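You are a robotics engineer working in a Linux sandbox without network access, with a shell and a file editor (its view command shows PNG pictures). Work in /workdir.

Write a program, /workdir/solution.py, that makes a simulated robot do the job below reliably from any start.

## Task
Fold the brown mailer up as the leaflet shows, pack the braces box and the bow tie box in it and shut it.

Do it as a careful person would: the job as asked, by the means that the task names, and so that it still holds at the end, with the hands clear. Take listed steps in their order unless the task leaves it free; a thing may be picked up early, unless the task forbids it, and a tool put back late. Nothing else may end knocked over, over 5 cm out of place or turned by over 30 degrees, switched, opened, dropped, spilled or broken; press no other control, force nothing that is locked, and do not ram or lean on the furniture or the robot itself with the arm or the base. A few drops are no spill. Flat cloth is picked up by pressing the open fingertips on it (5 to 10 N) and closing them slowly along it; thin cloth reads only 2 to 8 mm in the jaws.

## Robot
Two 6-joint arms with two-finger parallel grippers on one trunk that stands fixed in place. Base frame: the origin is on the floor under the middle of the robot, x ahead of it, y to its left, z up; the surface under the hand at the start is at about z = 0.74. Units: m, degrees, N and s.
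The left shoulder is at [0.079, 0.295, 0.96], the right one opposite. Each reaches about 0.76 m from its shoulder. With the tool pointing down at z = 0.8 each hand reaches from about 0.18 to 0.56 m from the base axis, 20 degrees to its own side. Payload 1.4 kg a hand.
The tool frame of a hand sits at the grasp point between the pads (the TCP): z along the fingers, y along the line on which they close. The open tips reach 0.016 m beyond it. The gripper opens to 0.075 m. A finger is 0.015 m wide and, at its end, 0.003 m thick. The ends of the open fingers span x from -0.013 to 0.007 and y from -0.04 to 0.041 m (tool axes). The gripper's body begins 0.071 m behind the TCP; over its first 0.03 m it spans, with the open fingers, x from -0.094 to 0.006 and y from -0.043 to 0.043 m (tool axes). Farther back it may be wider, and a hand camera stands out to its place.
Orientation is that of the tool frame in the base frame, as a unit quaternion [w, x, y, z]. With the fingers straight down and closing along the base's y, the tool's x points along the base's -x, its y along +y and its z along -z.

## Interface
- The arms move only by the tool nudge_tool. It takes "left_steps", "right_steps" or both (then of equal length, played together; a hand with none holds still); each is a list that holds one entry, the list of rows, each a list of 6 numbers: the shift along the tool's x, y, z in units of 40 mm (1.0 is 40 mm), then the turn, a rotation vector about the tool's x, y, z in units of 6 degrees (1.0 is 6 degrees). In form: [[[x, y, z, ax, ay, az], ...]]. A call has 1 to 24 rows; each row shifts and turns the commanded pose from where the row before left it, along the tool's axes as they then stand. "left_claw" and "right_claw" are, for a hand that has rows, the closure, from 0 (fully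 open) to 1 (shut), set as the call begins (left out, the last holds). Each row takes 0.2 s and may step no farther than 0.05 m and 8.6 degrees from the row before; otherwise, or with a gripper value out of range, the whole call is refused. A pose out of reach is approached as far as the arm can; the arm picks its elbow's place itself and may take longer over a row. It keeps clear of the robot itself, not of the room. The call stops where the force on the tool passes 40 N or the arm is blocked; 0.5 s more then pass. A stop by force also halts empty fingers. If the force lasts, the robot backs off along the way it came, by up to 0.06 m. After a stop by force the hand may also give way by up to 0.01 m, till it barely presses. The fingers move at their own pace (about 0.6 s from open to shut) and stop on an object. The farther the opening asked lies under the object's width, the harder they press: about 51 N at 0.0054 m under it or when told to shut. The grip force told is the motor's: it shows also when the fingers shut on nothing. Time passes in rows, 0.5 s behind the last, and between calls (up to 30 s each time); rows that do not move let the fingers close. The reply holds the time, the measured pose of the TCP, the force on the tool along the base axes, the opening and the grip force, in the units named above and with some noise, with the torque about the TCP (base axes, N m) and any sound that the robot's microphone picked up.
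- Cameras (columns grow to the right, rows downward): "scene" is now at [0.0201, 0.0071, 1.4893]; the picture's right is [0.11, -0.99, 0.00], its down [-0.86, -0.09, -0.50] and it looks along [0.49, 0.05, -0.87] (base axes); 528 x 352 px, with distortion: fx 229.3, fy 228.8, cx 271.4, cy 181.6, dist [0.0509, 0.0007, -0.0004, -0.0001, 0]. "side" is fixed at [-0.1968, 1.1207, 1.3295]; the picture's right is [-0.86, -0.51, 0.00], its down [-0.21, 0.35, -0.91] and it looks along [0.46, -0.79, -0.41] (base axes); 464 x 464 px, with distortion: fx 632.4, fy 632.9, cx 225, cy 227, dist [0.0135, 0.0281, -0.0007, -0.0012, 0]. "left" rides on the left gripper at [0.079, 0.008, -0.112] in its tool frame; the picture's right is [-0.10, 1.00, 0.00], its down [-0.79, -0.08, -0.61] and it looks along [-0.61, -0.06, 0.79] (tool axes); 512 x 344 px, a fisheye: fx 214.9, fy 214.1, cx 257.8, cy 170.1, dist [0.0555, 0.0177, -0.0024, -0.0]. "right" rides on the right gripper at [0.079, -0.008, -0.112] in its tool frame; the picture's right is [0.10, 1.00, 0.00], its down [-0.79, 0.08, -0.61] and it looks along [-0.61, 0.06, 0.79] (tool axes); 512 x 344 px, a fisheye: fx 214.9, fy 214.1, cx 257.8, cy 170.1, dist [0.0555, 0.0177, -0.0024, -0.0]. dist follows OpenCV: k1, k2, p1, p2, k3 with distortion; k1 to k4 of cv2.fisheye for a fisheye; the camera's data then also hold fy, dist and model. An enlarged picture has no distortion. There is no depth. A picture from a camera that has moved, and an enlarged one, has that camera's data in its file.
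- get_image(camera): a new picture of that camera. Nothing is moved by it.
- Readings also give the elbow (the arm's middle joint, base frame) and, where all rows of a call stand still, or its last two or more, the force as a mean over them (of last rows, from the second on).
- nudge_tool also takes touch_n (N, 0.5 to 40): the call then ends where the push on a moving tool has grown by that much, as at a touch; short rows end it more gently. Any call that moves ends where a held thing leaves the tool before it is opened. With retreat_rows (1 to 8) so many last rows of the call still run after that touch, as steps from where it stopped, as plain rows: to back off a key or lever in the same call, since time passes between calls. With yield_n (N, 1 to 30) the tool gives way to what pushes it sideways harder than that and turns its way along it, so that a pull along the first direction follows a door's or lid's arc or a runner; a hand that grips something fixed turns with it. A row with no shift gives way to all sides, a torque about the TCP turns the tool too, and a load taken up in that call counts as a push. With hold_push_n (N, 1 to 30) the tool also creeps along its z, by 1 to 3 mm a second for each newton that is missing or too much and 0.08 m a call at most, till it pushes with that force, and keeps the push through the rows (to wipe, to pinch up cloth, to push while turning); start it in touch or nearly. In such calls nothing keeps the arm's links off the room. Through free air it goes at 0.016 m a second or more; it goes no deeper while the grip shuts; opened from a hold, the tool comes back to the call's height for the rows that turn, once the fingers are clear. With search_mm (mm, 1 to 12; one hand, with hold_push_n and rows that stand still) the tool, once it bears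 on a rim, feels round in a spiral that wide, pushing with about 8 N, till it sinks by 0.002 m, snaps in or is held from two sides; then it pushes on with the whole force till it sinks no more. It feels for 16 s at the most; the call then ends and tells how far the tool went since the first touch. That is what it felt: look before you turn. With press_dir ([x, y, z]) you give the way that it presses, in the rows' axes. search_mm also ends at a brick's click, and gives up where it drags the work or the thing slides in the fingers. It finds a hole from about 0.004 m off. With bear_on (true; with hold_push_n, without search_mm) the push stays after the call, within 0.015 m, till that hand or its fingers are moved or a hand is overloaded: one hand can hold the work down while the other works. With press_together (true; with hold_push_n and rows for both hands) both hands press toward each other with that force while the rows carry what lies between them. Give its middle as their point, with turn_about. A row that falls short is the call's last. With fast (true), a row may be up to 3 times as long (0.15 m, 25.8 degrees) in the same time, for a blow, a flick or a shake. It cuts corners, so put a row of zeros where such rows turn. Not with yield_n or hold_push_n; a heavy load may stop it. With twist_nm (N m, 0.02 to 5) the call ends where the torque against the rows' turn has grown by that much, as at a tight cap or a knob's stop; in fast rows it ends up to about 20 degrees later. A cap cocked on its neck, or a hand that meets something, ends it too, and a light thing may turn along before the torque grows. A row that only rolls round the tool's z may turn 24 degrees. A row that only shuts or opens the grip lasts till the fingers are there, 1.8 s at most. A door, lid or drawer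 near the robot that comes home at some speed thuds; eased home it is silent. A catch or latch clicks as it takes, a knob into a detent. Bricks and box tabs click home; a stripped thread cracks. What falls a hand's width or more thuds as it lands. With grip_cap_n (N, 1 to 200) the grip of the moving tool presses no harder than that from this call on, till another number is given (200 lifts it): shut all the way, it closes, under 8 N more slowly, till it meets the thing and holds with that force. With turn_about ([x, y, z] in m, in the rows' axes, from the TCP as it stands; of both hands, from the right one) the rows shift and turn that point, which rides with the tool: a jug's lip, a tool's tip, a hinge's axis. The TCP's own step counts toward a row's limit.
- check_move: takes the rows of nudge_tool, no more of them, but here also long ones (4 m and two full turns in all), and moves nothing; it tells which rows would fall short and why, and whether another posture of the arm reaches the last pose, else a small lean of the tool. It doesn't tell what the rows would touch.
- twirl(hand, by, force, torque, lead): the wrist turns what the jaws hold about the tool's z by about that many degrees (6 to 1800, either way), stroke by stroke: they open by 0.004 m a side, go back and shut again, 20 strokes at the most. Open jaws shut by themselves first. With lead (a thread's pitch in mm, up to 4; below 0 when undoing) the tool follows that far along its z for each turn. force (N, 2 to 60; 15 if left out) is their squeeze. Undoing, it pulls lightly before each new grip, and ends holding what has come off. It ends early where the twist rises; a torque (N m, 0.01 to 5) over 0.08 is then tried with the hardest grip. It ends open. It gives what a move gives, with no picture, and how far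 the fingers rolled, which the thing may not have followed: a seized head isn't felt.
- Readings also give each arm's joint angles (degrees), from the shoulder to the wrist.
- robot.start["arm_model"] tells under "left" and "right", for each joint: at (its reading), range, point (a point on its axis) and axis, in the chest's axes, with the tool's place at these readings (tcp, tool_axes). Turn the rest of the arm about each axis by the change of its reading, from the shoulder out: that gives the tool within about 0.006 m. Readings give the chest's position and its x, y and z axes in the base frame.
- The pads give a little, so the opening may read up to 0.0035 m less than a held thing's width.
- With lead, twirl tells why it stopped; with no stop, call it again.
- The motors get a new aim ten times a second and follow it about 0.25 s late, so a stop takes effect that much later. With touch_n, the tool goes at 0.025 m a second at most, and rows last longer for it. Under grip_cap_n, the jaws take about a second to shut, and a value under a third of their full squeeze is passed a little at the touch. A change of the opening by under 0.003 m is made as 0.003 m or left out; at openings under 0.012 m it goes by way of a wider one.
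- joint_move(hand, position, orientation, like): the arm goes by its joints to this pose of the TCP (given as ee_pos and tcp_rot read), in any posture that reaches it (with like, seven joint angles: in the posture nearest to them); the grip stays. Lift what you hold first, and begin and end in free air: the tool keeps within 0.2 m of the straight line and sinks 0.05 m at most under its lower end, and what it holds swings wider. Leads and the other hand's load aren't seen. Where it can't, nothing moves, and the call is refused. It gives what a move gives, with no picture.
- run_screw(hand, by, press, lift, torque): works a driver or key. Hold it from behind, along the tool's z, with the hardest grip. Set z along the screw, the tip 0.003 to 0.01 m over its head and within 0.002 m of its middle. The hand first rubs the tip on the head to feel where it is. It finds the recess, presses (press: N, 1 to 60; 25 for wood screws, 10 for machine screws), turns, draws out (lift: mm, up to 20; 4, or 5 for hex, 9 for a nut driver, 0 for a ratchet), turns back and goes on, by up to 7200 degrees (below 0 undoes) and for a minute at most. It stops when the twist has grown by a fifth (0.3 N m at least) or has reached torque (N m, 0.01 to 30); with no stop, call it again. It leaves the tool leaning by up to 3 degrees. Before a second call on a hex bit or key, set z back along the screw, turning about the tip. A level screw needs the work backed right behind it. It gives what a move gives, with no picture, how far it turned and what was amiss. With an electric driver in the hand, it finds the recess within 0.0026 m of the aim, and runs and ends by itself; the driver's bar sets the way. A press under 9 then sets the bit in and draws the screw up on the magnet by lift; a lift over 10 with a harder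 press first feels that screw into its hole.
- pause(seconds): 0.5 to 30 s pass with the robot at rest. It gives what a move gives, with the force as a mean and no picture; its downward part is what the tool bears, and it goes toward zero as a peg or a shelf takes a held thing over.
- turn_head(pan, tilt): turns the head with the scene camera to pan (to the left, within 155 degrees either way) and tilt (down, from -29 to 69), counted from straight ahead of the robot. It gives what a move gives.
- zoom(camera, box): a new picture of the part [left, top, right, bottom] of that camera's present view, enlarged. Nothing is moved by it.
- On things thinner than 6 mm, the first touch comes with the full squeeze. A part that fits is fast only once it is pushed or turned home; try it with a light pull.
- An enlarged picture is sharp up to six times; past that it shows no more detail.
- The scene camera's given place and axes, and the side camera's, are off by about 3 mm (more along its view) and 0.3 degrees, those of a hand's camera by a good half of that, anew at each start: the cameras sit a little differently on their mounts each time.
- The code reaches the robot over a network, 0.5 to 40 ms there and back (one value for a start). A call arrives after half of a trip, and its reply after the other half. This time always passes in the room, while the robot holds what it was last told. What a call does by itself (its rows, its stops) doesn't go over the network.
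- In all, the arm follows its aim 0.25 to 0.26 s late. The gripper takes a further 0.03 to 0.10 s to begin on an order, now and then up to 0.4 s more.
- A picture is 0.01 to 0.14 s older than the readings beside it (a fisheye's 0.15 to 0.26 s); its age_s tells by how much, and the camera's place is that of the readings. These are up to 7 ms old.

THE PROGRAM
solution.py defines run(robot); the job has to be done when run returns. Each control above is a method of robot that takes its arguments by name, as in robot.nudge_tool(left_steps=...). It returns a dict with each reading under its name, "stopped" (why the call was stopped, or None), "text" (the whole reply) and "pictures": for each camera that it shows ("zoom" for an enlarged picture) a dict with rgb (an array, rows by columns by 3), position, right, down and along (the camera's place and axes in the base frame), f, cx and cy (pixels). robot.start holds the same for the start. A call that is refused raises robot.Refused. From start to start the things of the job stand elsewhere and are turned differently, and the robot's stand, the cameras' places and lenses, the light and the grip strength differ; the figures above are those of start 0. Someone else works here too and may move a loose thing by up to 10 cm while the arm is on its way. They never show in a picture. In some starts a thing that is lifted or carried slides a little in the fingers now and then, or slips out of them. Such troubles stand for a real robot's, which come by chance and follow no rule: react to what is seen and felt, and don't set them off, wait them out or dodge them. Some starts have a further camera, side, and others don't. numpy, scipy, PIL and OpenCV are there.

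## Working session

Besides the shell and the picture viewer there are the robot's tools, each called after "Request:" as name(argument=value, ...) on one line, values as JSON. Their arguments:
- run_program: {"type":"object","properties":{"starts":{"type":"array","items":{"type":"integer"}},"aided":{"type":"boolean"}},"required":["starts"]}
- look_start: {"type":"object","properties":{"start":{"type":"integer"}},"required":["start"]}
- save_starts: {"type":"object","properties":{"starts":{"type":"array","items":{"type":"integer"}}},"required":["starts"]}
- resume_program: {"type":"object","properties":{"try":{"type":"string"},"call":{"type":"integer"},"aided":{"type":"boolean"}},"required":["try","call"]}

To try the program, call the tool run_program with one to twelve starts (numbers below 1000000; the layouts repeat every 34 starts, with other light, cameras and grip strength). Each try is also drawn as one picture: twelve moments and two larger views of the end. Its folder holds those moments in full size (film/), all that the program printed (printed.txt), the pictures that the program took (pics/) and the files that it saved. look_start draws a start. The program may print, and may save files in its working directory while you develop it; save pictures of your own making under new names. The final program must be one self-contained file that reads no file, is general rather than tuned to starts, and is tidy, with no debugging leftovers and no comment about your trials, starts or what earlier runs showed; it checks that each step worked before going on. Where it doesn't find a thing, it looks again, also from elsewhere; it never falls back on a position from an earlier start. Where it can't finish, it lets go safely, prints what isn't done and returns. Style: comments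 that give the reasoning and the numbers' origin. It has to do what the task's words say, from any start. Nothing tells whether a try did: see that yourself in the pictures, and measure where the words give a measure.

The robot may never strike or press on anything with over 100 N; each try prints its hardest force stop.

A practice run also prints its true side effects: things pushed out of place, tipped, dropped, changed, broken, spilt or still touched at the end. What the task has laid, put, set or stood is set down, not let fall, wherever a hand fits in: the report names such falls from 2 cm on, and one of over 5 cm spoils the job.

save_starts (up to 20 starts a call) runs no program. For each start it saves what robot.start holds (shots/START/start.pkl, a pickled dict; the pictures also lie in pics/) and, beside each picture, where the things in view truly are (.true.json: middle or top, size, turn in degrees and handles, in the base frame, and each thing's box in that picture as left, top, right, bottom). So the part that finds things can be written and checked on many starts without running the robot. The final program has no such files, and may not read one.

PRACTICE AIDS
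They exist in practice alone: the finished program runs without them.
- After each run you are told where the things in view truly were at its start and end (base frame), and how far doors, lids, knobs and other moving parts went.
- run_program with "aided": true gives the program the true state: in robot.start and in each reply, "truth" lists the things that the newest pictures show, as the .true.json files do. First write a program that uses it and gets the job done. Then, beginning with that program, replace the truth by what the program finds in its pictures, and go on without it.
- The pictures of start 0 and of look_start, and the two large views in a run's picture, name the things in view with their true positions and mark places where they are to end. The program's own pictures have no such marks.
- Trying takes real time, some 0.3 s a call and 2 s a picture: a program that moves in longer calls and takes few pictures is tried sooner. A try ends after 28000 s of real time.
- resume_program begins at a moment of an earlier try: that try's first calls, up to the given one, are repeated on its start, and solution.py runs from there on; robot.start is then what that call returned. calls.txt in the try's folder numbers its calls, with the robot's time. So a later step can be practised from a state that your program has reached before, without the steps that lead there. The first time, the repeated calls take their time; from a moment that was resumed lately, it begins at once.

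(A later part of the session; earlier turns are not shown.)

Request:
run_program(starts=[73,74,75,76,77,78,79,80,81,82], aided=true)

```text
start 73: the program ran to its end; ended at 1003 s after 658 calls; force stops 1, the hardest at 40 N; side effects: none; picture: runs/115_start73/film.png
truly, at the start (base frame, m): brown mailer middle [0.463, -0.055, 0.741], turned -26.0 degrees; braces box middle [0.505, -0.284, 0.749], turned -154.0 degrees; brown mailer inside top [0.464, -0.051, 0.743], turned -26.0 degrees; bow tie box middle [0.333, 0.187, 0.749], turned 12.0 degrees; brown mailer left lid wing middle [0.443, 0.147, 0.741], turned to 0.0 degrees (shut 90.0, open 0.0); brown mailer left back ear middle [0.396, 0.072, 0.741], turned to 0.0 degrees (shut 90.0, open 0.0)
truly, at the end (base frame, m): brown mailer middle [0.375, -0.003, 0.741], turned -92.0 degrees; braces box middle [0.374, -0.004, 0.752], turned -92.0 degrees; brown mailer inside top [0.379, -0.003, 0.743], turned -92.0 degrees; bow tie box middle [0.374, -0.001, 0.77], turned -93.0 degrees; brown mailer right wall top middle [0.372, -0.093, 0.803], turned to 82.4 degrees (shut 90.0, open 0.0); brown mailer left wall top middle [0.378, 0.087, 0.803], turned to 89.4 degrees (shut 90.0, open 0.0); brown mailer right front ear middle [0.34, -0.092, 0.771], turned to 89.5 degrees (shut 90.0, open 0.0); brown mailer right outer wall middle [0.372, -0.097, 0.772], turned to 89.6 degrees (shut 90.0, open 0.0); brown mailer right inner wall middle [0.372, -0.09, 0.773], turned to 96.8 degrees (shut 90.0, open 0.0); brown mailer left front ear middle [0.346, 0.088, 0.771], turned to 89.5 degrees (shut 90.0, open 0.0); brown mailer right lid wing middle [0.373, -0.084, 0.778], turned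 to 93.1 degrees (shut 90.0, open 0.0); brown mailer left outer wall middle [0.378, 0.09, 0.772], turned to 89.5 degrees (shut 90.0, open 0.0); brown mailer right back ear middle [0.403, -0.094, 0.77], turned to 89.5 degrees (shut 90.0, open 0.0); brown mailer left inner wall middle [0.378, 0.083, 0.773], turned to 89.9 degrees (shut 90.0, open 0.0); brown mailer left lid wing middle [0.378, 0.077, 0.778], turned to 95.1 degrees (shut 90.0, open 0.0); brown mailer left back ear middle [0.409, 0.086, 0.77], turned to 89.5 degrees (shut 90.0, open 0.0)
truly, parts that move: brown mailer left lid wing turns from 90 (shut) to 0 (open) degrees: 0 at the start, 0 to 160.8 on the way, 95.1 at the end; brown mailer left back ear turns from 90 (shut) to 0 (open) degrees: 0 at the start, -48 to 139.5 on the way, 89.5 at the end; brown mailer front wall turns from 90 (shut) to 0 (open) degrees: 0 at the start, 0 to 146.3 on the way, 89.2 at the end; brown mailer right front ear turns from 90 (shut) to 0 (open) degrees: -0 at the start, -27.2 to 147.8 on the way, 89.5 at the end; brown mailer back wall turns from 90 (shut) to 0 (open) degrees: -0 at the start, -0.2 to 153.8 on the way, 91.2 at the end; brown mailer right outer wall turns from 90 (shut) to 0 (open) degrees: -0 at the start, -0.3 to 90.4 on the way, 89.6 at the end; brown mailer left outer wall turns from 90 (shut) to 0 (open) degrees: -0 at the start, -0 to 90.4 on the way, 89.5 at the end; brown mailer left front ear turns from 90 (shut) to 0 (open) degrees: -0 at the start, -19.3 to 147.9 on the way, 89.5 at the end

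start 74: the program ran to its end; ended at 916 s after 593 calls; force stops 0; side effects: none; picture: runs/115_start74/film.png
truly, at the start (base frame, m): brown mailer middle [0.435, -0.064, 0.741], turned 1.0 degrees; braces box middle [0.558, -0.385, 0.749], turned -9.0 degrees; brown mailer inside top [0.435, -0.06, 0.743], turned 1.0 degrees; bow tie box middle [0.379, 0.285, 0.749], turned 174.0 degrees; brown mailer left lid wing middle [0.326, 0.107, 0.741], turned to 0.0 degrees (shut 90.0, open 0.0); brown mailer left back ear middle [0.318, 0.019, 0.741], turned to 0.0 degrees (shut 90.0, open 0.0); brown mailer left wall top middle [0.277, -0.068, 0.741], turned to -0.0 degrees (shut 90.0, open 0.0); brown mailer left inner wall middle [0.244, -0.068, 0.741], turned to -0.0 degrees (shut 90.0, open 0.0); brown mailer left outer wall middle [0.311, -0.067, 0.741], turned to -0.0 degrees (shut 90.0, open 0.0); brown mailer lid middle [0.43, 0.109, 0.741], turned to -0.0 degrees (shut 90.0, open 0.0); brown mailer back wall middle [0.432, 0.024, 0.741], turned to -0.0 degrees (shut 90.0, open 0.0); brown mailer tuck flap middle [0.428, 0.191, 0.741], turned to -0.0 degrees (shut 90.0, open 0.0); brown mailer left front ear middle [0.322, -0.152, 0.741], turned to -0.0 degrees (shut 90.0, open 0.0); brown mailer right lid wing middle [0.535, 0.112, 0.741], turned to 0.0 degrees (shut 90.0, open 0.0); brown mailer front wall middle [0.437, -0.15, 0.741], turned to 0.0 degrees (shut 90.0, open 0.0); brown mailer right back ear middle [0.547, 0.025, 0.741], turned to 0.0 degrees (shut 90.0, open 0.0)
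truly, at the end (base frame, m): brown mailer middle [0.381, -0.005, 0.741], turned -90.0 degrees; braces box middle [0.379, -0.009, 0.752], turned 90.0 degrees; brown mailer inside top [0.385, -0.005, 0.743], turned -90.0 degrees; bow tie box middle [0.38, -0.003, 0.77], turned 91.0 degrees; brown mailer right wall top middle [0.381, -0.096, 0.802], turned to 91.7 degrees (shut 90.0, open 0.0); brown mailer left wall top middle [0.381, 0.085, 0.803], turned to 88.5 degrees (shut 90.0, open 0.0); brown mailer right front ear middle [0.349, -0.095, 0.771], turned to 89.5 degrees (shut 90.0, open 0.0); brown mailer right outer wall middle [0.381, -0.099, 0.772], turned to 89.6 degrees (shut 90.0, open 0.0); brown mailer right inner wall middle [0.381, -0.092, 0.772], turned to 87.6 degrees (shut 90.0, open 0.0); brown mailer left front ear middle [0.349, 0.085, 0.771], turned to 89.5 degrees (shut 90.0, open 0.0); brown mailer right lid wing middle [0.381, -0.086, 0.778], turned to 94.1 degrees (shut 90.0, open 0.0); brown mailer left outer wall middle [0.381, 0.088, 0.772], turned to 89.5 degrees (shut 90.0, open 0.0); brown mailer right back ear middle [0.411, -0.096, 0.77], turned to 89.5 degrees (shut 90.0, open 0.0); brown mailer left inner wall middle [0.381, 0.081, 0.773], turned to 90.8 degrees (shut 90.0, open 0.0); brown mailer left lid wing middle [0.382, 0.075, 0.778], turned to 93.1 degrees (shut 90.0, open 0.0); brown mailer left back ear middle [0.412, 0.085, 0.77], turned to 89.5 degrees (shut 90.0, open 0.0)
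truly, parts that move: brown mailer left lid wing turns from 90 (shut) to 0 (open) degrees: 0 at the start, 0 to 157.5 on the way, 93.1 at the end; brown mailer left back ear turns from 90 (shut) to 0 (open) degrees: 0 at the start, -48.6 to 140.5 on the way, 89.5 at the end; brown mailer left wall top turns from 90 (shut) to 0 (open) degrees: -0 at the start, -0 to 98.5 on the way, 88.5 at the end; brown mailer left inner wall turns from 90 (shut) to 0 (open) degrees: -0 at the start, -0.1 to 109.1 on the way, 90.8 at the end; brown mailer left outer wall turns from 90 (shut) to 0 (open) degrees: -0 at the start, -0.1 to 90.4 on the way, 89.5 at the end; brown mailer lid turns from 90 (shut) to 0 (open) degrees: -0 at the start, -76 to 91.2 on the way, 91.2 at the end; brown mailer back wall turns from 90 (shut) to 0 (open) degrees: -0 at the start, -0.2 to 153.9 on the way, 91.2 at the end; brown mailer tuck flap turns from 90 (shut) to 0 (open) degrees: -0 at the start, -0.1 to 145.1 on the way, 88.4 at the end

start 75: the program ran to its end; ended at 959 s after 624 calls; force stops 0; side effects: none; picture: runs/115_start75/film.png
truly, at the start (base frame, m): brown mailer middle [0.461, 0.136, 0.741], turned -14.0 degrees; braces box middle [0.438, -0.329, 0.749], turned -13.0 degrees; brown mailer inside top [0.462, 0.14, 0.743], turned -14.0 degrees; bow tie box middle [0.294, 0.397, 0.749], turned 35.0 degrees; brown mailer left inner wall middle [0.276, 0.18, 0.741], turned to 0.0 degrees (shut 90.0, open 0.0); brown mailer left wall top middle [0.308, 0.173, 0.741], turned to 0.0 degrees (shut 90.0, open 0.0); brown mailer left outer wall middle [0.341, 0.165, 0.741], turned to -0.0 degrees (shut 90.0, open 0.0); brown mailer left back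 ear middle [0.37, 0.246, 0.741], turned to 0.0 degrees (shut 90.0, open 0.0); brown mailer left front ear middle [0.33, 0.079, 0.741], turned to -0.0 degrees (shut 90.0, open 0.0); brown mailer left lid wing middle [0.4, 0.329, 0.741], turned to 0.0 degrees (shut 90.0, open 0.0); brown mailer back wall middle [0.482, 0.221, 0.741], turned to -0.0 degrees (shut 90.0, open 0.0); brown mailer front wall middle [0.441, 0.051, 0.741], turned to 0.0 degrees (shut 90.0, open 0.0); brown mailer lid middle [0.502, 0.304, 0.741], turned to -0.0 degrees (shut 90.0, open 0.0); brown mailer tuck flap middle [0.521, 0.383, 0.741], turned to -0.0 degrees (shut 90.0, open 0.0); brown mailer right back ear middle [0.593, 0.192, 0.741], turned to 0.0 degrees (shut 90.0, open 0.0); brown mailer right outer wall middle [0.582, 0.107, 0.741], turned to -0.0 degrees (shut 90.0, open 0.0)
truly, at the end (base frame, m): brown mailer middle [0.39, -0.001, 0.741], turned -95.0 degrees; braces box middle [0.389, -0.006, 0.752], turned 85.0 degrees; brown mailer inside top [0.394, -0.001, 0.743], turned -95.0 degrees; bow tie box middle [0.39, -0.002, 0.77], turned -95.0 degrees; brown mailer left wall top middle [0.398, 0.089, 0.802], turned to 94.8 degrees (shut 90.0, open 0.0); brown mailer right wall top middle [0.382, -0.091, 0.802], turned to 91.4 degrees (shut 90.0, open 0.0); brown mailer left front ear middle [0.366, 0.092, 0.771], turned to 89.5 degrees (shut 90.0, open 0.0); brown mailer left outer wall middle [0.398, 0.092, 0.772], turned to 89.6 degrees (shut 90.0, open 0.0); brown mailer right outer wall middle [0.382, -0.094, 0.772], turned to 89.6 degrees (shut 90.0, open 0.0); brown mailer right front ear middle [0.351, -0.088, 0.771], turned to 89.5 degrees (shut 90.0, open 0.0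); brown mailer left inner wall middle [0.398, 0.086, 0.772], turned to 85.3 degrees (shut 90.0, open 0.0); brown mailer left lid wing middle [0.398, 0.08, 0.778], turned to 93.5 degrees (shut 90.0, open 0.0); brown mailer right inner wall middle [0.383, -0.087, 0.772], turned to 87.9 degrees (shut 90.0, open 0.0); brown mailer right lid wing middle [0.384, -0.081, 0.778], turned to 93.6 degrees (shut 90.0, open 0.0); brown mailer right back ear middle [0.413, -0.093, 0.77], turned to 89.5 degrees (shut 90.0, open 0.0); brown mailer left back ear middle [0.429, 0.086, 0.77], turned to 89.5 degrees (shut 90.0, open 0.0)
truly, parts that move: brown mailer left inner wall turns from 90 (shut) to 0 (open) degrees: 0 at the start, -0.1 to 106 on the way, 85.3 at the end; brown mailer left wall top turns from 90 (shut) to 0 (open) degrees: 0 at the start, 0 to 98.7 on the way, 94.8 at the end; brown mailer left outer wall turns from 90 (shut) to 0 (open) degrees: -0 at the start, -0.1 to 90.4 on the way, 89.6 at the end; brown mailer left back ear turns from 90 (shut) to 0 (open) degrees: 0 at the start, -49 to 141.2 on the way, 89.5 at the end; brown mailer left front ear turns from 90 (shut) to 0 (open) degrees: -0 at the start, -6.1 to 148.8 on the way, 89.5 at the end; brown mailer left lid wing turns from 90 (shut) to 0 (open) degrees: 0 at the start, 0 to 158.1 on the way, 93.5 at the end; brown mailer back wall turns from 90 (shut) to 0 (open) degrees: -0 at the start, -0.2 to 154.1 on the way, 91.2 at the end; brown mailer front wall turns from 90 (shut) to 0 (open) degrees: 0 at the start, 0 to 141.3 on the way, 89.2 at the end

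start 76: the program ran to its end; ended at 938 s after 615 calls; force stops 1, the hardest at 40 N; side effects: none; picture: runs/115_start76/film.png
truly, at the start (base frame, m): brown mailer middle [0.46, 0.067, 0.741], turned -107.0 degrees; braces box middle [0.4, -0.363, 0.749], turned -58.0 degrees; brown mailer inside top [0.464, 0.066, 0.743], turned -107.0 degrees; bow tie box middle [0.381, 0.378, 0.749], turned -68.0 degrees; brown mailer front wall middle [0.377, 0.092, 0.741], turned to 0.0 degrees (shut 90.0, open 0.0); brown mailer left front ear middle [0.411, 0.202, 0.741], turned to -0.0 degrees (shut 90.0, open 0.0); brown mailer right front ear middle [0.345, -0.018, 0.741], turned to -0.0 degrees (shut 90.0, open 0.0); brown mailer left outer wall middle [0.496, 0.186, 0.741], turned to -0.0 degrees (shut 90.0, open 0.0); brown mailer right outer wall middle [0.425, -0.051, 0.741], turned to -0.0 degrees (shut 90.0, open 0.0); brown mailer left wall top middle [0.506, 0.219, 0.741], turned to 0.0 degrees (shut 90.0, open 0.0); brown mailer right wall top middle [0.415, -0.084, 0.741], turned to 0.0 degrees (shut 90.0, open 0.0); brown mailer left inner wall middle [0.515, 0.25, 0.741], turned to 0.0 degrees (shut 90.0, open 0.0); brown mailer back wall middle [0.544, 0.042, 0.741], turned to -0.0 degrees (shut 90.0, open 0.0); brown mailer right inner wall middle [0.406, -0.116, 0.741], turned to 0.0 degrees (shut 90.0, open 0.0); brown mailer left back ear middle [0.575, 0.153, 0.741], turned to 0.0 degrees (shut 90.0, open 0.0); brown mailer right back ear middle [0.51, -0.067, 0.741], turned to 0.0 degrees (shut 90.0, open 0.0)
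truly, at the end (base frame, m): brown mailer middle [0.384, 0.004, 0.741], turned -93.0 degrees; braces box middle [0.383, -0.001, 0.752], turned 87.0 degrees; brown mailer inside top [0.388, 0.004, 0.743], turned -93.0 degrees; bow tie box middle [0.384, 0.007, 0.77], turned 87.0 degrees; brown mailer left wall top middle [0.389, 0.094, 0.803], turned to 86.3 degrees (shut 90.0, open 0.0); brown mailer right wall top middle [0.379, -0.086, 0.803], turned to 90.3 degrees (shut 90.0, open 0.0); brown mailer left front ear middle [0.357, 0.096, 0.771], turned to 89.5 degrees (shut 90.0, open 0.0); brown mailer left outer wall middle [0.389, 0.098, 0.772], turned to 89.6 degrees (shut 90.0, open 0.0); brown mailer right outer wall middle [0.378, -0.089, 0.772], turned to 89.5 degrees (shut 90.0, open 0.0); brown mailer right front ear middle [0.347, -0.084, 0.771], turned to 89.5 degrees (shut 90.0, open 0.0); brown mailer left inner wall middle [0.389, 0.09, 0.773], turned to 93.0 degrees (shut 90.0, open 0.0); brown mailer right inner wall middle [0.379, -0.082, 0.772], turned to 89.0 degrees (shut 90.0, open 0.0); brown mailer left lid wing middle [0.389, 0.084, 0.778], turned to 93.8 degrees (shut 90.0, open 0.0); brown mailer right lid wing middle [0.38, -0.076, 0.778], turned to 93.4 degrees (shut 90.0, open 0.0); brown mailer right back ear middle [0.409, -0.088, 0.77], turned to 89.5 degrees (shut 90.0, open 0.0); brown mailer left back ear middle [0.42, 0.092, 0.77], turned to 89.5 degrees (shut 90.0, open 0.0)
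truly, parts that move: brown mailer front wall turns from 90 (shut) to 0 (open) degrees: 0 at the start, 0 to 145.9 on the way, 89.2 at the end; brown mailer left front ear turns from 90 (shut) to 0 (open) degrees: -0 at the start, -18 to 150.4 on the way, 89.5 at the end; brown mailer right front ear turns from 90 (shut) to 0 (open) degrees: -0 at the start, -25.8 to 150.6 on the way, 89.5 at the end; brown mailer left outer wall turns from 90 (shut) to 0 (open) degrees: -0 at the start, -0 to 90.4 on the way, 89.6 at the end; brown mailer right outer wall turns from 90 (shut) to 0 (open) degrees: -0 at the start, -0.2 to 90.4 on the way, 89.5 at the end; brown mailer left wall top turns from 90 (shut) to 0 (open) degrees: 0 at the start, -0.3 to 99.5 on the way, 86.3 at the end; brown mailer right wall top turns from 90 (shut) to 0 (open) degrees: 0 at the start, -0.1 to 97.8 on the way, 90.3 at the end; brown mailer left inner wall turns from 90 (shut) to 0 (open) degrees: 0 at the start, 0 to 108.9 on the way, 93 at the end

start 77: the program ran to its end; ended at 957 s after 655 calls; force stops 3, the hardest at 40 N; side effects: none; picture: runs/115_start77/film.png
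truly, at the start (base frame, m): brown mailer middle [0.349, 0.031, 0.741], turned 38.0 degrees; braces box middle [0.332, -0.346, 0.749], turned -149.0 degrees; brown mailer inside top [0.347, 0.034, 0.743], turned 38.0 degrees; bow tie box middle [0.368, 0.365, 0.749], turned -71.0 degrees; brown mailer right back ear middle [0.386, 0.17, 0.741], turned to 0.0 degrees (shut 90.0, open 0.0); brown mailer right lid wing middle [0.324, 0.232, 0.741], turned to 0.0 degrees (shut 90.0, open 0.0); brown mailer back wall middle [0.295, 0.1, 0.741], turned to -0.0 degrees (shut 90.0, open 0.0); brown mailer lid middle [0.242, 0.167, 0.741], turned to -0.0 degrees (shut 90.0, open 0.0); brown mailer right outer wall middle [0.447, 0.108, 0.741], turned to -0.0 degrees (shut 90.0, open 0.0); brown mailer right wall top middle [0.473, 0.129, 0.741], turned to 0.0 degrees (shut 90.0, open 0.0); brown mailer right inner wall middle [0.499, 0.149, 0.741], turned to 0.0 degrees (shut 90.0, open 0.0); brown mailer left wall top middle [0.225, -0.066, 0.741], turned to 0.0 degrees (shut 90.0, open 0.0); brown mailer left front ear middle [0.312, -0.107, 0.741], turned to -0.0 degrees (shut 90.0, open 0.0); brown mailer left outer wall middle [0.252, -0.045, 0.741], turned to -0.0 degrees (shut 90.0, open 0.0); brown mailer left inner wall middle [0.199, -0.087, 0.741], turned to 0.0 degrees (shut 90.0, open 0.0); brown mailer tuck flap middle [0.192, 0.231, 0.741], turned to -0.0 degrees (shut 90.0, open 0.0)
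truly, at the end (base frame, m): brown mailer middle [0.388, 0.008, 0.741], turned -89.0 degrees; braces box middle [0.254, -0.354, 0.749], turned -177.0 degrees; brown mailer inside top [0.392, 0.008, 0.743], turned -89.0 degrees; bow tie box middle [0.363, 0.372, 0.749], turned -180.0 degrees; brown mailer left wall top middle [0.387, 0.098, 0.803], turned to 89.2 degrees (shut 90.0, open 0.0); brown mailer left lid wing middle [0.467, 0.09, 0.858], turned to 92.2 degrees (shut 90.0, open 0.0); brown mailer right wall top middle [0.39, -0.082, 0.803], turned to 87.2 degrees (shut 90.0, open 0.0); brown mailer left front ear middle [0.355, 0.097, 0.771], turned to 89.5 degrees (shut 90.0, open 0.0); brown mailer left outer wall middle [0.387, 0.101, 0.772], turned to 89.5 degrees (shut 90.0, open 0.0); brown mailer right lid wing middle [0.47, -0.072, 0.858], turned to 92.5 degrees (shut 90.0, open 0.0); brown mailer right front ear middle [0.358, -0.083, 0.771], turned to 89.5 degrees (shut 90.0, open 0.0); brown mailer left inner wall middle [0.387, 0.094, 0.773], turned to 90.1 degrees (shut 90.0, open 0.0); brown mailer right outer wall middle [0.39, -0.086, 0.772], turned to 89.5 degrees (shut 90.0, open 0.0); brown mailer left back ear middle [0.419, 0.098, 0.771], turned to 89.5 degrees (shut 90.0, open 0.0); brown mailer right inner wall middle [0.39, -0.079, 0.773], turned to 92.1 degrees (shut 90.0, open 0.0); brown mailer right back ear middle [0.422, -0.082, 0.771], turned to 89.5 degrees (shut 90.0, open 0.0)
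truly, parts that move: brown mailer right back ear turns from 90 (shut) to 0 (open) degrees: 0 at the start, -49.3 to 141.7 on the way, 89.5 at the end; brown mailer right lid wing turns from 90 (shut) to 0 (open) degrees: 0 at the start, -1.2 to 157.2 on the way, 92.5 at the end; brown mailer back wall turns from 90 (shut) to 0 (open) degrees: -0 at the start, -0.2 to 153.4 on the way, 89 at the end; brown mailer lid turns from 90 (shut) to 0 (open) degrees: -0 at the start, -73.8 to 10.8 on the way, -43 at the end; brown mailer right outer wall turns from 90 (shut) to 0 (open) degrees: -0 at the start, -0.2 to 90.4 on the way, 89.5 at the end; brown mailer right wall top turns from 90 (shut) to 0 (open) degrees: 0 at the start, 0 to 98.9 on the way, 87.2 at the end; brown mailer right inner wall turns from 90 (shut) to 0 (open) degrees: 0 at the start, -2.1 to 112.8 on the way, 92.1 at the end; brown mailer left wall top turns from 90 (shut) to 0 (open) degrees: 0 at the start, 0 to 99.3 on the way, 89.2 at the end

start 78: the program ran to its end; ended at 930 s after 611 calls; force stops 0; side effects: none; picture: runs/115_start78/film.png
truly, at the start (base frame, m): brown mailer middle [0.464, 0.006, 0.741], turned -58.0 degrees; braces box middle [0.47, -0.401, 0.749], turned 28.0 degrees; brown mailer inside top [0.468, 0.008, 0.743], turned -58.0 degrees; bow tie box middle [0.655, 0.305, 0.749], turned 65.0 degrees; brown mailer front wall middle [0.391, -0.039, 0.741], turned to 0.0 degrees (shut 90.0, open 0.0); brown mailer right front ear middle [0.452, -0.136, 0.741], turned to -0.0 degrees (shut 90.0, open 0.0); brown mailer left front ear middle [0.331, 0.059, 0.741], turned to -0.0 degrees (shut 90.0, open 0.0); brown mailer right outer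 wall middle [0.53, -0.099, 0.741], turned to -0.0 degrees (shut 90.0, open 0.0); brown mailer right wall top middle [0.548, -0.128, 0.741], turned to 0.0 degrees (shut 90.0, open 0.0); brown mailer right inner wall middle [0.565, -0.156, 0.741], turned to 0.0 degrees (shut 90.0, open 0.0); brown mailer left outer wall middle [0.399, 0.112, 0.741], turned to -0.0 degrees (shut 90.0, open 0.0); brown mailer left inner wall middle [0.363, 0.169, 0.741], turned to 0.0 degrees (shut 90.0, open 0.0); brown mailer left wall top middle [0.381, 0.14, 0.741], turned to 0.0 degrees (shut 90.0, open 0.0); brown mailer back wall middle [0.538, 0.052, 0.741], turned to -0.0 degrees (shut 90.0, open 0.0); brown mailer right back ear middle [0.598, -0.046, 0.741], turned to 0.0 degrees (shut 90.0, open 0.0); brown mailer left back ear middle [0.476, 0.149, 0.741], turned to 0.0 degrees (shut 90.0, open 0.0)
truly, at the end (base frame, m): brown mailer middle [0.374, 0.004, 0.741], turned -92.0 degrees; braces box middle [0.373, 0.002, 0.752], turned 88.0 degrees; brown mailer inside top [0.378, 0.003, 0.743], turned -92.0 degrees; bow tie box middle [0.374, 0.006, 0.77], turned -92.0 degrees; brown mailer left wall top middle [0.376, 0.094, 0.802], turned to 93.0 degrees (shut 90.0, open 0.0); brown mailer right wall top middle [0.371, -0.087, 0.803], turned to 81.2 degrees (shut 90.0, open 0.0); brown mailer left front ear middle [0.344, 0.094, 0.771], turned to 89.5 degrees (shut 90.0, open 0.0); brown mailer left outer wall middle [0.376, 0.097, 0.772], turned to 89.6 degrees (shut 90.0, open 0.0); brown mailer right front ear middle [0.339, -0.086, 0.771], turned to 89.5 degrees (shut 90.0, open 0.0); brown mailer right outer wall middle [0.371, -0.09, 0.772], turned to 89.6 degrees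 (shut 90.0, open 0.0); brown mailer left inner wall middle [0.376, 0.09, 0.772], turned to 86.3 degrees (shut 90.0, open 0.0); brown mailer left lid wing middle [0.376, 0.084, 0.778], turned to 93.7 degrees (shut 90.0, open 0.0); brown mailer right inner wall middle [0.371, -0.083, 0.774], turned to 98.0 degrees (shut 90.0, open 0.0); brown mailer left back ear middle [0.407, 0.093, 0.77], turned to 89.5 degrees (shut 90.0, open 0.0); brown mailer right lid wing middle [0.372, -0.077, 0.778], turned to 93.6 degrees (shut 90.0, open 0.0); brown mailer right back ear middle [0.402, -0.087, 0.77], turned to 89.5 degrees (shut 90.0, open 0.0)
truly, parts that move: brown mailer front wall turns from 90 (shut) to 0 (open) degrees: 0 at the start, -0.1 to 142.7 on the way, 89.2 at the end; brown mailer right front ear turns from 90 (shut) to 0 (open) degrees: -0 at the start, -17 to 149.4 on the way, 89.5 at the end; brown mailer left front ear turns from 90 (shut) to 0 (open) degrees: -0 at the start, -9.2 to 147.6 on the way, 89.5 at the end; brown mailer right outer wall turns from 90 (shut) to 0 (open) degrees: -0 at the start, -0.3 to 90.4 on the way, 89.6 at the end; brown mailer right wall top turns from 90 (shut) to 0 (open) degrees: 0 at the start, 0 to 95.1 on the way, 81.2 at the end; brown mailer right inner wall turns from 90 (shut) to 0 (open) degrees: 0 at the start, -2 to 112.4 on the way, 98 at the end; brown mailer left outer wall turns from 90 (shut) to 0 (open) degrees: -0 at the start, -0 to 90.4 on the way, 89.6 at the end; brown mailer left inner wall turns from 90 (shut) to 0 (open) degrees: 0 at the start, 0 to 99.1 on the way, 86.3 at the end

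start 79: the program ran to its end; ended at 1004 s after 648 calls; force stops 3, the hardest at 40 N; side effects: none; picture: runs/115_start79/film.png
truly, at the start (base frame, m): brown mailer middle [0.467, 0.075, 0.741], turned -153.0 degrees; braces box middle [0.446, -0.346, 0.749], turned -72.0 degrees; brown mailer inside top [0.469, 0.071, 0.743], turned -153.0 degrees; bow tie box middle [0.563, 0.375, 0.749], turned 107.0 degrees; brown mailer right back ear middle [0.403, -0.053, 0.741], turned to 0.0 degrees (shut 90.0, open 0.0); brown mailer right inner wall middle [0.296, -0.01, 0.741], turned to -0.0 degrees (shut 90.0, open 0.0); brown mailer right wall top middle [0.326, 0.004, 0.741], turned to -0.0 degrees (shut 90.0, open 0.0); brown mailer right lid wing middle [0.451, -0.127, 0.741], turned to 0.0 degrees (shut 90.0, open 0.0); brown mailer right outer wall middle [0.356, 0.02, 0.741], turned to -0.0 degrees (shut 90.0, open 0.0); brown mailer right front ear middle [0.326, 0.1, 0.741], turned to -0.0 degrees (shut 90.0, open 0.0); brown mailer front wall middle [0.429, 0.153, 0.741], turned to 0.0 degrees (shut 90.0, open 0.0); brown mailer back wall middle [0.506, -0.003, 0.741], turned to -0.0 degrees (shut 90.0, open 0.0); brown mailer lid middle [0.544, -0.079, 0.741], turned to -0.0 degrees (shut 90.0, open 0.0); brown mailer tuck flap middle [0.581, -0.152, 0.741], turned to -0.0 degrees (shut 90.0, open 0.0); brown mailer left front ear middle [0.532, 0.203, 0.741], turned to -0.0 degrees (shut 90.0, open 0.0); brown mailer left lid wing middle [0.638, -0.033, 0.741], turned to 0.0 degrees (shut 90.0, open 0.0)
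truly, at the end (base frame, m): brown mailer middle [0.376, 0.009, 0.741], turned -91.0 degrees; braces box middle [0.374, 0.01, 0.752], turned 89.0 degrees; brown mailer inside top [0.38, 0.009, 0.743], turned -91.0 degrees; bow tie box middle [0.376, 0.013, 0.77], turned 89.0 degrees; brown mailer left wall top middle [0.379, 0.099, 0.803], turned to 88.4 degrees (shut 90.0, open 0.0); brown mailer right wall top middle [0.374, -0.081, 0.803], turned to 84.5 degrees (shut 90.0, open 0.0); brown mailer left front ear middle [0.347, 0.1, 0.771], turned to 89.5 degrees (shut 90.0, open 0.0); brown mailer left outer wall middle [0.379, 0.102, 0.772], turned to 89.5 degrees (shut 90.0, open 0.0); brown mailer left inner wall middle [0.379, 0.095, 0.773], turned to 91.0 degrees (shut 90.0, open 0.0); brown mailer left lid wing middle [0.379, 0.089, 0.778], turned to 93.0 degrees (shut 90.0, open 0.0); brown mailer right outer wall middle [0.374, -0.085, 0.772], turned to 89.6 degrees (shut 90.0, open 0.0); brown mailer right front ear middle [0.342, -0.081, 0.771], turned to 89.5 degrees (shut 90.0, open 0.0); brown mailer left back ear middle [0.41, 0.098, 0.77], turned to 89.5 degrees (shut 90.0, open 0.0); brown mailer right inner wall middle [0.374, -0.078, 0.773], turned to 94.8 degrees (shut 90.0, open 0.0); brown mailer right lid wing middle [0.375, -0.072, 0.778], turned to 93.0 degrees (shut 90.0, open 0.0); brown mailer right back ear middle [0.405, -0.082, 0.77], turned to 89.5 degrees (shut 90.0, open 0.0)
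truly, parts that move: brown mailer right back ear turns from 90 (shut) to 0 (open) degrees: 0 at the start, -49.2 to 137.7 on the way, 89.5 at the end; brown mailer right inner wall turns from 90 (shut) to 0 (open) degrees: -0 at the start, -2.3 to 98.8 on the way, 94.8 at the end; brown mailer right wall top turns from 90 (shut) to 0 (open) degrees: -0 at the start, -0.1 to 98.6 on the way, 84.5 at the end; brown mailer right lid wing turns from 90 (shut) to 0 (open) degrees: 0 at the start, -0.1 to 158 on the way, 93 at the end; brown mailer right outer wall turns from 90 (shut) to 0 (open) degrees: -0 at the start, -0.2 to 90.4 on the way, 89.6 at the end; brown mailer right front ear turns from 90 (shut) to 0 (open) degrees: -0 at the start, -26.3 to 148.9 on the way, 89.5 at the end; brown mailer front wall turns from 90 (shut) to 0 (open) degrees: 0 at the start, 0 to 146 on the way, 89.2 at the end; brown mailer back wall turns from 90 (shut) to 0 (open) degrees: -0 at the start, -0.2 to 153.4 on the way, 91.2 at the end

start 80: the program ran to its end; ended at 1061 s after 729 calls; force stops 1, the hardest at 40 N; side effects: none; picture: runs/115_start80/film.png
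truly, at the start (base frame, m): brown mailer middle [0.405, 0.04, 0.741], turned -155.0 degrees; braces box middle [0.371, -0.371, 0.749], turned 172.0 degrees; brown mailer inside top [0.406, 0.036, 0.743], turned -155.0 degrees; bow tie box middle [0.373, 0.372, 0.749], turned 50.0 degrees; brown mailer front wall middle [0.369, 0.119, 0.741], turned to 0.0 degrees (shut 90.0, open 0.0); brown mailer left front ear middle [0.474, 0.166, 0.741], turned to -0.0 degrees (shut 90.0, open 0.0); brown mailer right front ear middle [0.265, 0.07, 0.741], turned to -0.0 degrees (shut 90.0, open 0.0); brown mailer right back ear middle [0.336, -0.086, 0.741], turned to 0.0 degrees (shut 90.0, open 0.0); brown mailer right lid wing middle [0.382, -0.161, 0.741], turned to 0.0 degrees (shut 90.0, open 0.0); brown mailer right wall top middle [0.261, -0.026, 0.741], turned to 0.0 degrees (shut 90.0, open 0.0); brown mailer right inner wall middle [0.231, -0.039, 0.741], turned to 0.0 degrees (shut 90.0, open 0.0); brown mailer right outer wall middle [0.292, -0.012, 0.741], turned to -0.0 degrees (shut 90.0, open 0.0); brown mailer left outer wall middle [0.518, 0.092, 0.741], turned to -0.0 degrees (shut 90.0, open 0.0); brown mailer left wall top middle [0.548, 0.106, 0.741], turned to 0.0 degrees (shut 90.0, open 0.0); brown mailer back wall middle [0.441, -0.039, 0.741], turned to -0.0 degrees (shut 90.0, open 0.0); brown mailer lid middle [0.477, -0.117, 0.741], turned to -0.0 degrees (shut 90.0, open 0.0)
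truly, at the end (base frame, m): brown mailer middle [0.382, -0.01, 0.741], turned -90.0 degrees; braces box middle [0.38, -0.012, 0.752], turned -90.0 degrees; brown mailer inside top [0.386, -0.01, 0.743], turned -90.0 degrees; bow tie box middle [0.383, -0.013, 0.77], turned -90.0 degrees; brown mailer right wall top middle [0.382, -0.1, 0.803], turned to 81.1 degrees (shut 90.0, open 0.0); brown mailer left wall top middle [0.383, 0.08, 0.803], turned to 90.2 degrees (shut 90.0, open 0.0); brown mailer right front ear middle [0.35, -0.1, 0.771], turned to 89.5 degrees (shut 90.0, open 0.0); brown mailer right outer wall middle [0.382, -0.104, 0.772], turned to 89.6 degrees (shut 90.0, open 0.0); brown mailer left front ear middle [0.351, 0.08, 0.771], turned to 89.5 degrees (shut 90.0, open 0.0); brown mailer left outer wall middle [0.383, 0.083, 0.772], turned to 89.5 degrees (shut 90.0, open 0.0); brown mailer right inner wall middle [0.382, -0.097, 0.774], turned to 98.5 degrees (shut 90.0, open 0.0); brown mailer right lid wing middle [0.382, -0.091, 0.778], turned to 94.2 degrees (shut 90.0, open 0.0); brown mailer left inner wall middle [0.383, 0.076, 0.772], turned to 89.1 degrees (shut 90.0, open 0.0); brown mailer left lid wing middle [0.383, 0.07, 0.778], turned to 93.2 degrees (shut 90.0, open 0.0); brown mailer right back ear middle [0.413, -0.101, 0.77], turned to 89.5 degrees (shut 90.0, open 0.0); brown mailer left back ear middle [0.414, 0.08, 0.77], turned to 89.5 degrees (shut 90.0, open 0.0)
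truly, parts that move: brown mailer front wall turns from 90 (shut) to 0 (open) degrees: 0 at the start, 0 to 145.2 on the way, 89.2 at the end; brown mailer left front ear turns from 90 (shut) to 0 (open) degrees: -0 at the start, -15.4 to 148.6 on the way, 89.5 at the end; brown mailer right front ear turns from 90 (shut) to 0 (open) degrees: -0 at the start, -24 to 146.7 on the way, 89.5 at the end; brown mailer right back ear turns from 90 (shut) to 0 (open) degrees: 0 at the start, -53.6 to 137.2 on the way, 89.5 at the end; brown mailer right lid wing turns from 90 (shut) to 0 (open) degrees: 0 at the start, 0 to 159.7 on the way, 94.2 at the end; brown mailer right wall top turns from 90 (shut) to 0 (open) degrees: 0 at the start, 0 to 98.5 on the way, 81.1 at the end; brown mailer right inner wall turns from 90 (shut) to 0 (open) degrees: 0 at the start, -1.4 to 114.4 on the way, 98.5 at the end; brown mailer right outer wall turns from 90 (shut) to 0 (open) degrees: -0 at the start, -0.3 to 90.4 on the way, 89.6 at the end

start 81: the program ran to its end; ended at 984 s after 645 calls; force stops 0; side effects: none; picture: runs/115_start81/film.png
truly, at the start (base frame, m): brown mailer middle [0.411, 0.033, 0.741], turned -51.0 degrees; braces box middle [0.394, -0.361, 0.749], turned 109.0 degrees; brown mailer inside top [0.414, 0.036, 0.743], turned -51.0 degrees; bow tie box middle [0.447, 0.336, 0.749], turned 75.0 degrees; brown mailer left back ear middle [0.406, 0.176, 0.741], turned to 0.0 degrees (shut 90.0, open 0.0); brown mailer front wall middle [0.343, -0.021, 0.741], turned to 0.0 degrees (shut 90.0, open 0.0); brown mailer left wall top middle [0.312, 0.156, 0.741], turned to 0.0 degrees (shut 90.0, open 0.0); brown mailer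 left outer wall middle [0.333, 0.13, 0.741], turned to -0.0 degrees (shut 90.0, open 0.0); brown mailer left inner wall middle [0.291, 0.182, 0.741], turned to 0.0 degrees (shut 90.0, open 0.0); brown mailer left lid wing middle [0.48, 0.223, 0.741], turned to 0.0 degrees (shut 90.0, open 0.0); brown mailer right front ear middle [0.416, -0.11, 0.741], turned to -0.0 degrees (shut 90.0, open 0.0); brown mailer back wall middle [0.479, 0.088, 0.741], turned to -0.0 degrees (shut 90.0, open 0.0); brown mailer left front ear middle [0.272, 0.069, 0.741], turned to -0.0 degrees (shut 90.0, open 0.0); brown mailer lid middle [0.545, 0.141, 0.741], turned to -0.0 degrees (shut 90.0, open 0.0); brown mailer right outer wall middle [0.488, -0.063, 0.741], turned to -0.0 degrees (shut 90.0, open 0.0); brown mailer right wall top middle [0.51, -0.09, 0.741], turned to 0.0 degrees (shut 90.0, open 0.0)
truly, at the end (base frame, m): brown mailer middle [0.376, 0.001, 0.741], turned -92.0 degrees; braces box middle [0.376, 0.0, 0.752], turned -93.0 degrees; brown mailer inside top [0.38, 0.001, 0.743], turned -92.0 degrees; bow tie box middle [0.375, 0.004, 0.77], turned -93.0 degrees; brown mailer left wall top middle [0.38, 0.091, 0.803], turned to 89.9 degrees (shut 90.0, open 0.0); brown mailer left front ear middle [0.348, 0.092, 0.771], turned to 89.5 degrees (shut 90.0, open 0.0); brown mailer right wall top middle [0.373, -0.089, 0.803], turned to 82.2 degrees (shut 90.0, open 0.0); brown mailer left outer wall middle [0.38, 0.095, 0.772], turned to 89.5 degrees (shut 90.0, open 0.0); brown mailer left inner wall middle [0.38, 0.087, 0.773], turned to 89.4 degrees (shut 90.0, open 0.0); brown mailer left lid wing middle [0.38, 0.081, 0.778], turned to 93.8 degrees (shut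 90.0, open 0.0); brown mailer left back ear middle [0.411, 0.09, 0.77], turned to 89.5 degrees (shut 90.0, open 0.0); brown mailer right front ear middle [0.341, -0.088, 0.771], turned to 89.5 degrees (shut 90.0, open 0.0); brown mailer right outer wall middle [0.373, -0.092, 0.772], turned to 89.6 degrees (shut 90.0, open 0.0); brown mailer right inner wall middle [0.373, -0.085, 0.773], turned to 97.1 degrees (shut 90.0, open 0.0); brown mailer right lid wing middle [0.374, -0.08, 0.778], turned to 93.5 degrees (shut 90.0, open 0.0); brown mailer right back ear middle [0.404, -0.09, 0.77], turned to 89.5 degrees (shut 90.0, open 0.0)
truly, parts that move: brown mailer left back ear turns from 90 (shut) to 0 (open) degrees: 0 at the start, -47.3 to 138.2 on the way, 89.5 at the end; brown mailer front wall turns from 90 (shut) to 0 (open) degrees: 0 at the start, 0 to 141.1 on the way, 89.2 at the end; brown mailer left wall top turns from 90 (shut) to 0 (open) degrees: 0 at the start, 0 to 98.6 on the way, 89.9 at the end; brown mailer left outer wall turns from 90 (shut) to 0 (open) degrees: -0 at the start, -0 to 90.4 on the way, 89.5 at the end; brown mailer left inner wall turns from 90 (shut) to 0 (open) degrees: 0 at the start, -0.1 to 109.5 on the way, 89.4 at the end; brown mailer left lid wing turns from 90 (shut) to 0 (open) degrees: 0 at the start, 0 to 159.2 on the way, 93.8 at the end; brown mailer right front ear turns from 90 (shut) to 0 (open) degrees: -0 at the start, -13 to 147.1 on the way, 89.5 at the end; brown mailer back wall turns from 90 (shut) to 0 (open) degrees: -0 at the start, -0.3 to 153.3 on the way, 91.2 at the end

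start 82: the program ran to its end; ended at 970 s after 650 calls; force stops 0; side effects: none; picture: runs/115_start82/film.png
truly, at the start (base frame, m): brown mailer middle [0.467, -0.06, 0.741], turned -78.0 degrees; braces box middle [0.462, -0.351, 0.749], turned 73.0 degrees; brown mailer inside top [0.471, -0.059, 0.743], turned -78.0 degrees; bow tie box middle [0.512, 0.343, 0.749], turned 11.0 degrees; brown mailer left front ear middle [0.36, 0.035, 0.741], turned to -0.0 degrees (shut 90.0, open 0.0); brown mailer left inner wall middle [0.428, 0.127, 0.741], turned to 0.0 degrees (shut 90.0, open 0.0); brown mailer left wall top middle [0.435, 0.095, 0.741], turned to 0.0 degrees (shut 90.0, open 0.0); brown mailer left outer wall middle [0.442, 0.062, 0.741], turned to -0.0 degrees (shut 90.0, open 0.0); brown mailer front wall middle [0.383, -0.078, 0.741], turned to 0.0 degrees (shut 90.0, open 0.0); brown mailer left back ear middle [0.527, 0.07, 0.741], turned to 0.0 degrees (shut 90.0, open 0.0); brown mailer back wall middle [0.553, -0.042, 0.741], turned to -0.0 degrees (shut 90.0, open 0.0); brown mailer left lid wing middle [0.615, 0.079, 0.741], turned to 0.0 degrees (shut 90.0, open 0.0); brown mailer right front ear middle [0.408, -0.19, 0.741], turned to -0.0 degrees (shut 90.0, open 0.0); brown mailer right outer wall middle [0.493, -0.181, 0.741], turned to -0.0 degrees (shut 90.0, open 0.0); brown mailer lid middle [0.636, -0.024, 0.741], turned to -0.0 degrees (shut 90.0, open 0.0); brown mailer right inner wall middle [0.507, -0.247, 0.741], turned to 0.0 degrees (shut 90.0, open 0.0)
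truly, at the end (base frame, m): brown mailer middle [0.373, -0.002, 0.741], turned -91.0 degrees; braces box middle [0.371, -0.004, 0.752], turned 89.0 degrees; brown mailer inside top [0.377, -0.002, 0.743], turned -91.0 degrees; bow tie box middle [0.37, -0.002, 0.77], turned -91.0 degrees; brown mailer right wall top middle [0.372, -0.092, 0.803], turned to 80.8 degrees (shut 90.0, open 0.0); brown mailer left wall top middle [0.374, 0.088, 0.802], turned to 90.9 degrees (shut 90.0, open 0.0); brown mailer right front ear middle [0.34, -0.092, 0.771], turned to 89.5 degrees (shut 90.0, open 0.0); brown mailer right outer wall middle [0.372, -0.095, 0.772], turned to 89.6 degrees (shut 90.0, open 0.0); brown mailer left front ear middle [0.342, 0.089, 0.771], turned to 89.5 degrees (shut 90.0, open 0.0); brown mailer left outer wall middle [0.374, 0.092, 0.772], turned to 89.5 degrees (shut 90.0, open 0.0); brown mailer right inner wall middle [0.372, -0.088, 0.774], turned to 98.5 degrees (shut 90.0, open 0.0); brown mailer right lid wing middle [0.373, -0.083, 0.778], turned to 92.8 degrees (shut 90.0, open 0.0); brown mailer left inner wall middle [0.374, 0.085, 0.772], turned to 88.4 degrees (shut 90.0, open 0.0); brown mailer right back ear middle [0.403, -0.092, 0.77], turned to 89.5 degrees (shut 90.0, open 0.0); brown mailer left lid wing middle [0.375, 0.079, 0.778], turned to 93.1 degrees (shut 90.0, open 0.0); brown mailer left back ear middle [0.405, 0.088, 0.77], turned to 89.5 degrees (shut 90.0, open 0.0)
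truly, parts that move: brown mailer left front ear turns from 90 (shut) to 0 (open) degrees: -0 at the start, -6.4 to 146.1 on the way, 89.5 at the end; brown mailer left inner wall turns from 90 (shut) to 0 (open) degrees: 0 at the start, 0 to 109.3 on the way, 88.4 at the end; brown mailer left wall top turns from 90 (shut) to 0 (open) degrees: 0 at the start, 0 to 99.2 on the way, 90.9 at the end; brown mailer left outer wall turns from 90 (shut) to 0 (open) degrees: -0 at the start, -0 to 90.4 on the way, 89.5 at the end; brown mailer front wall turns from 90 (shut) to 0 (open) degrees: 0 at the start, 0 to 141.5 on the way, 89.2 at the end; brown mailer left back ear turns from 90 (shut) to 0 (open) degrees: 0 at the start, -47.3 to 137.7 on the way, 89.5 at the end; brown mailer back wall turns from 90 (shut) to 0 (open) degrees: -0 at the start, -0.2 to 153.6 on the way, 91.2 at the end; brown mailer left lid wing turns from 90 (shut) to 0 (open) degrees: 0 at the start, 0 to 157.6 on the way, 93.1 at the end
```

```bash
cd /workdir && ls runs | tail -10 && N=$(ls runs | tail -1 | cut -c1-3) && grep -h "in hand" runs/${N}_*/log.txt | cut -c1-100; W=130 dev/S $N 'TROUBLE|  end|down False|not there'
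```

```text
115_start73
115_start74
115_start75
115_start76
115_start77
115_start78
115_start79
115_start80
115_start81
115_start82
  in hand braces box [[4], [-10]]
  in hand bow tie box [[4], [-8]]
  in hand braces box [[2], [-8]]
  in hand bow tie box [[6], [-8]]
  in hand bow tie box [[-8], [8]]
  in hand braces box [[-8], [4]]
  in hand bow tie box [[8], [-8]]
  in hand braces box [[-8], [2]]
  in hand braces box [[2], [-8]]
  in hand bow tie box [[4], [-2]]
  in hand braces box [[-8], [2]]
  in hand bow tie box [[2], [-6]]
  in hand braces box [[4], [-8]]
  in hand bow tie box [[8], [-8]]
  in hand braces box [[6], [-8]]
  in hand braces box [[6], [-8]]
  in hand bow tie box [[2], [-8]]
  in hand bow tie box [[2], [-8]]
  in hand braces box [[2], [-16]]
  in hand bow tie box [[4], [-6]]
  in hand braces box [[-16], [2]]
  in hand bow tie box [[-16], [-16]]
  in hand braces box [[0], [-6]]
  in hand bow tie box [[8], [-8]]
  in hand bow tie box [[6], [-8]]
  in hand braces box [[-4], [0]]
  in hand bow tie box [[4], [-4]]
  in hand braces box [[-6], [4]]
  in hand bow tie box [[4], [-8]]
  in hand braces box [[2], [-6]]
  in hand bow tie box [[4], [-8]]
  in hand braces box [[-16], [-10]]
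  in hand bow tie box [[2], [-8]]
  in hand braces box [[6], [-8]]
  in hand bow tie box [[2], [-6]]
[73] close call 658 t 1003  
  end [375,-3,0 y-92 t0] B=91 lid=91 tuck=88 rw=93 lw=95 F=89
[74] close call 593 t 916  
  end [381,-5,0 y-90 t0] B=91 lid=91 tuck=88 rw=94 lw=93 F=89
[75] close call 624 t 959  
  end [390,-1,0 y-95 t0] B=91 lid=91 tuck=88 rw=94 lw=94 F=89
[76] close call 615 t 938  
  end [384,4,0 y-93 t0] B=91 lid=91 tuck=88 rw=93 lw=94 F=89
[77] tuck call 629 t 934 STOPPED pack1 it did not hold in 3 tries [] 
  TROUBLE joint_move was refused: it found no way there; nothing moved ['pack:25', 'pick:385', 'draw_nearer:318', 'slide:248', 'ju
  TROUBLE joint_move was refused: it found no way there; nothing moved ['pack:25', 'pick:385', 'draw_nearer:318', 'slide:248', 'ju
  TROUBLE joint_move was refused: it found no way there; nothing moved ['pack:25', 'pick:385', 'draw_nearer:318', 'slide:248', 'ju
[78] close call 611 t 930  
  end [374,4,0 y-92 t0] B=91 lid=91 tuck=89 rw=94 lw=94 F=89
[79] close call 648 t 1004  
  end [376,9,0 y-91 t0] B=91 lid=91 tuck=88 rw=93 lw=93 F=89
[80] close call 729 t 1061  
  end [382,-10,0 y-90 t0] B=91 lid=91 tuck=88 rw=94 lw=93 F=89
[81] close call 645 t 984  
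  end [376,1,0 y-92 t0] B=91 lid=91 tuck=88 rw=94 lw=94 F=89
[82] close call 650 t 970  
  end [373,-2,0 y-91 t0] B=91 lid=91 tuck=88 rw=93 lw=93 F=89
```

```bash
cd /workdir && grep -n -E "locate|near by|gap|in hand|TROUBLE|near |^\S" runs/115_start77/log.txt | cut -c1-200 | awk 'NR<=30 || /TROUBLE|pack/' ; tail -30 runs/115_start77/log.txt | cut -c1-260; tail -40 runs/115_start77/calls.txt | cut -c1-220
```

```text
1:  locate mailer 0.57 [356.  28. 740.]
2:  locate braces box 0.92 [ 336. -348.  740.]
3:  locate bow tie box 0.69 [368. 360. 740.]
4:  near 196.0 far 631.2
6:== survey call 8 t 3
7:  locate mailer 0.57 [356.  28. 740.]
12:== calibrate call 62 t 48
13:  locate braces box 0.92 [ 328. -348.  740.]
14:  near by braces box 0.82 [5.5 4.5 0. ] 0
15:  gap 51.5
16:  in hand braces box [[6], [-8]]
17:  locate braces box 0.92 [ 328. -348.  740.]
18:  near by braces box 0.79 [4.2 4.4 0. ] 0
19:  gap 51.8
20:  in hand braces box [[6], [-8]]
21:  locate braces box 0.94 [ 336. -380.  740.]
22:== park1 call 92 t 79
23:  locate bow tie box 0.68 [364. 360. 740.]
24:  near by bow tie box 0.68 [2.2 2.7 0. ] 0
25:  gap 53.8
26:  in hand bow tie box [[2], [-8]]
27:  locate bow tie box 0.71 [360. 368. 740.]
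28:== park2 call 108 t 97
30:  locate mailer 0.71 [356. -12. 740.]
34:  locate mailer 0.76 [368. -28. 740.]
38:  locate mailer 0.82 [348. -40. 740.]
41:  locate mailer 0.8 [340.   0. 740.]
43:== place call 145 t 153
44:  locate mailer 0.8 [340.   0. 740.]
49:== recal call 199 t 199
228:  TROUBLE joint_move was refused: it found no way there; nothing moved ['pack:25', 'pick:385', 'draw_nearer:318', 'slide:248', 'jump:155']
232:  TROUBLE joint_move was refused: it found no way there; nothing moved ['pack:25', 'pick:385', 'draw_nearer:318', 'slide:248', 'jump:155']
236:  TROUBLE joint_move was refused: it found no way there; nothing moved ['pack:25', 'pick:385', 'draw_nearer:318', 'slide:248', 'jump:155']
239:STOPPED pack1 it did not hold in 3 tries []
  locate bow tie box 0.71 [364. 368. 740.]
  grip 8.9 [ 92.  -18.1  39.5] [384,6,1 y-89 t0] 
  pushed [384,5,2 y-89 t1] B=89 lid=-3 tuck=0 lw=121
  bent [385,5,2 y-90 t1] B=89 lid=0 tuck=0 lw=156
  track [386.6   4.3 -89.3] [387,6,0 y-89 t0]  lw=94/92 lid=0/-0
== wing_left call 608 t 897
  locate braces box 0.93 [ 340. -376.  740.]
  locate bow tie box 0.7 [364. 368. 740.]
  grip 8.9 [ 92.  -17.4  38.8] [387,8,1 y-89 t0] 
  pinched 2.0 [387,8,1 y-89 t0] B=90 lid=-0 tuck=-1
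  bent [387,8,0 y-89 t0] B=86 lid=-74 tuck=143 rw=92 lw=92
  track [386.9   6.1 -89.5] [388,8,0 y-89 t0]  tuck=87/85
== tuck call 629 t 934
  share braces box 0.0
  locate braces box 0.93 [ 340. -376.  740.]
  near by braces box 0.78 [-1.1  3.1  0. ] 0
  gap 0.0
  locate braces box 0.74 [ 256. -352.  740.]
  TROUBLE joint_move was refused: it found no way there; nothing moved ['pack:25', 'pick:385', 'draw_nearer:318', 'slide:248', 'jump:155']
  track [386.8   5.6 -89.5] [388,8,0 y-89 t0]  
  share braces box 0.0
  locate braces box 0.74 [ 256. -352.  740.]
  TROUBLE joint_move was refused: it found no way there; nothing moved ['pack:25', 'pick:385', 'draw_nearer:318', 'slide:248', 'jump:155']
  track [386.7   5.9 -89.4] [388,8,0 y-89 t0]  
  share braces box 0.0
  locate braces box 0.74 [ 256. -352.  740.]
  TROUBLE joint_move was refused: it found no way there; nothing moved ['pack:25', 'pick:385', 'draw_nearer:318', 'slide:248', 'jump:155']
  track [386.9   6.  -89.5] [388,8,0 y-89 t0]  
  share braces box 0.0
STOPPED pack1 it did not hold in 3 tries []
613 902.8 s nudge_tool
614 903.9 s nudge_tool
615 905.5 s nudge_tool
616 906.8 s joint_move
617 908.2 s nudge_tool
618 909.1 s nudge_tool
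619 914.5 s nudge_tool
620 922.0 s pause
621 924.3 s nudge_tool
622 925.2 s nudge_tool
623 926.8 s nudge_tool
624 928.2 s joint_move
625 929.7 s nudge_tool
626 930.7 s nudge_tool
627 932.8 s nudge_tool
628 934.3 s joint_move
629 934.3 s zoom
630 934.9 s get_image
631 936.5 s joint_move
632 937.6 s nudge_tool
633 938.6 s pause
634 938.6 s get_image
635 939.8 s nudge_tool
636 941.4 s nudge_tool
637 946.5 s nudge_tool
638 947.8 s nudge_tool
639 949.2 s nudge_tool
640 950.2 s joint_move
641 950.2 s get_image
642 951.3 s joint_move
643 952.0 s joint_move
644 952.1 s zoom
645 952.7 s get_image
646 953.8 s joint_move
647 954.5 s joint_move
648 954.5 s zoom
649 955.0 s get_image
650 956.1 s joint_move
651 956.8 s joint_move
652 956.8 s zoom
```

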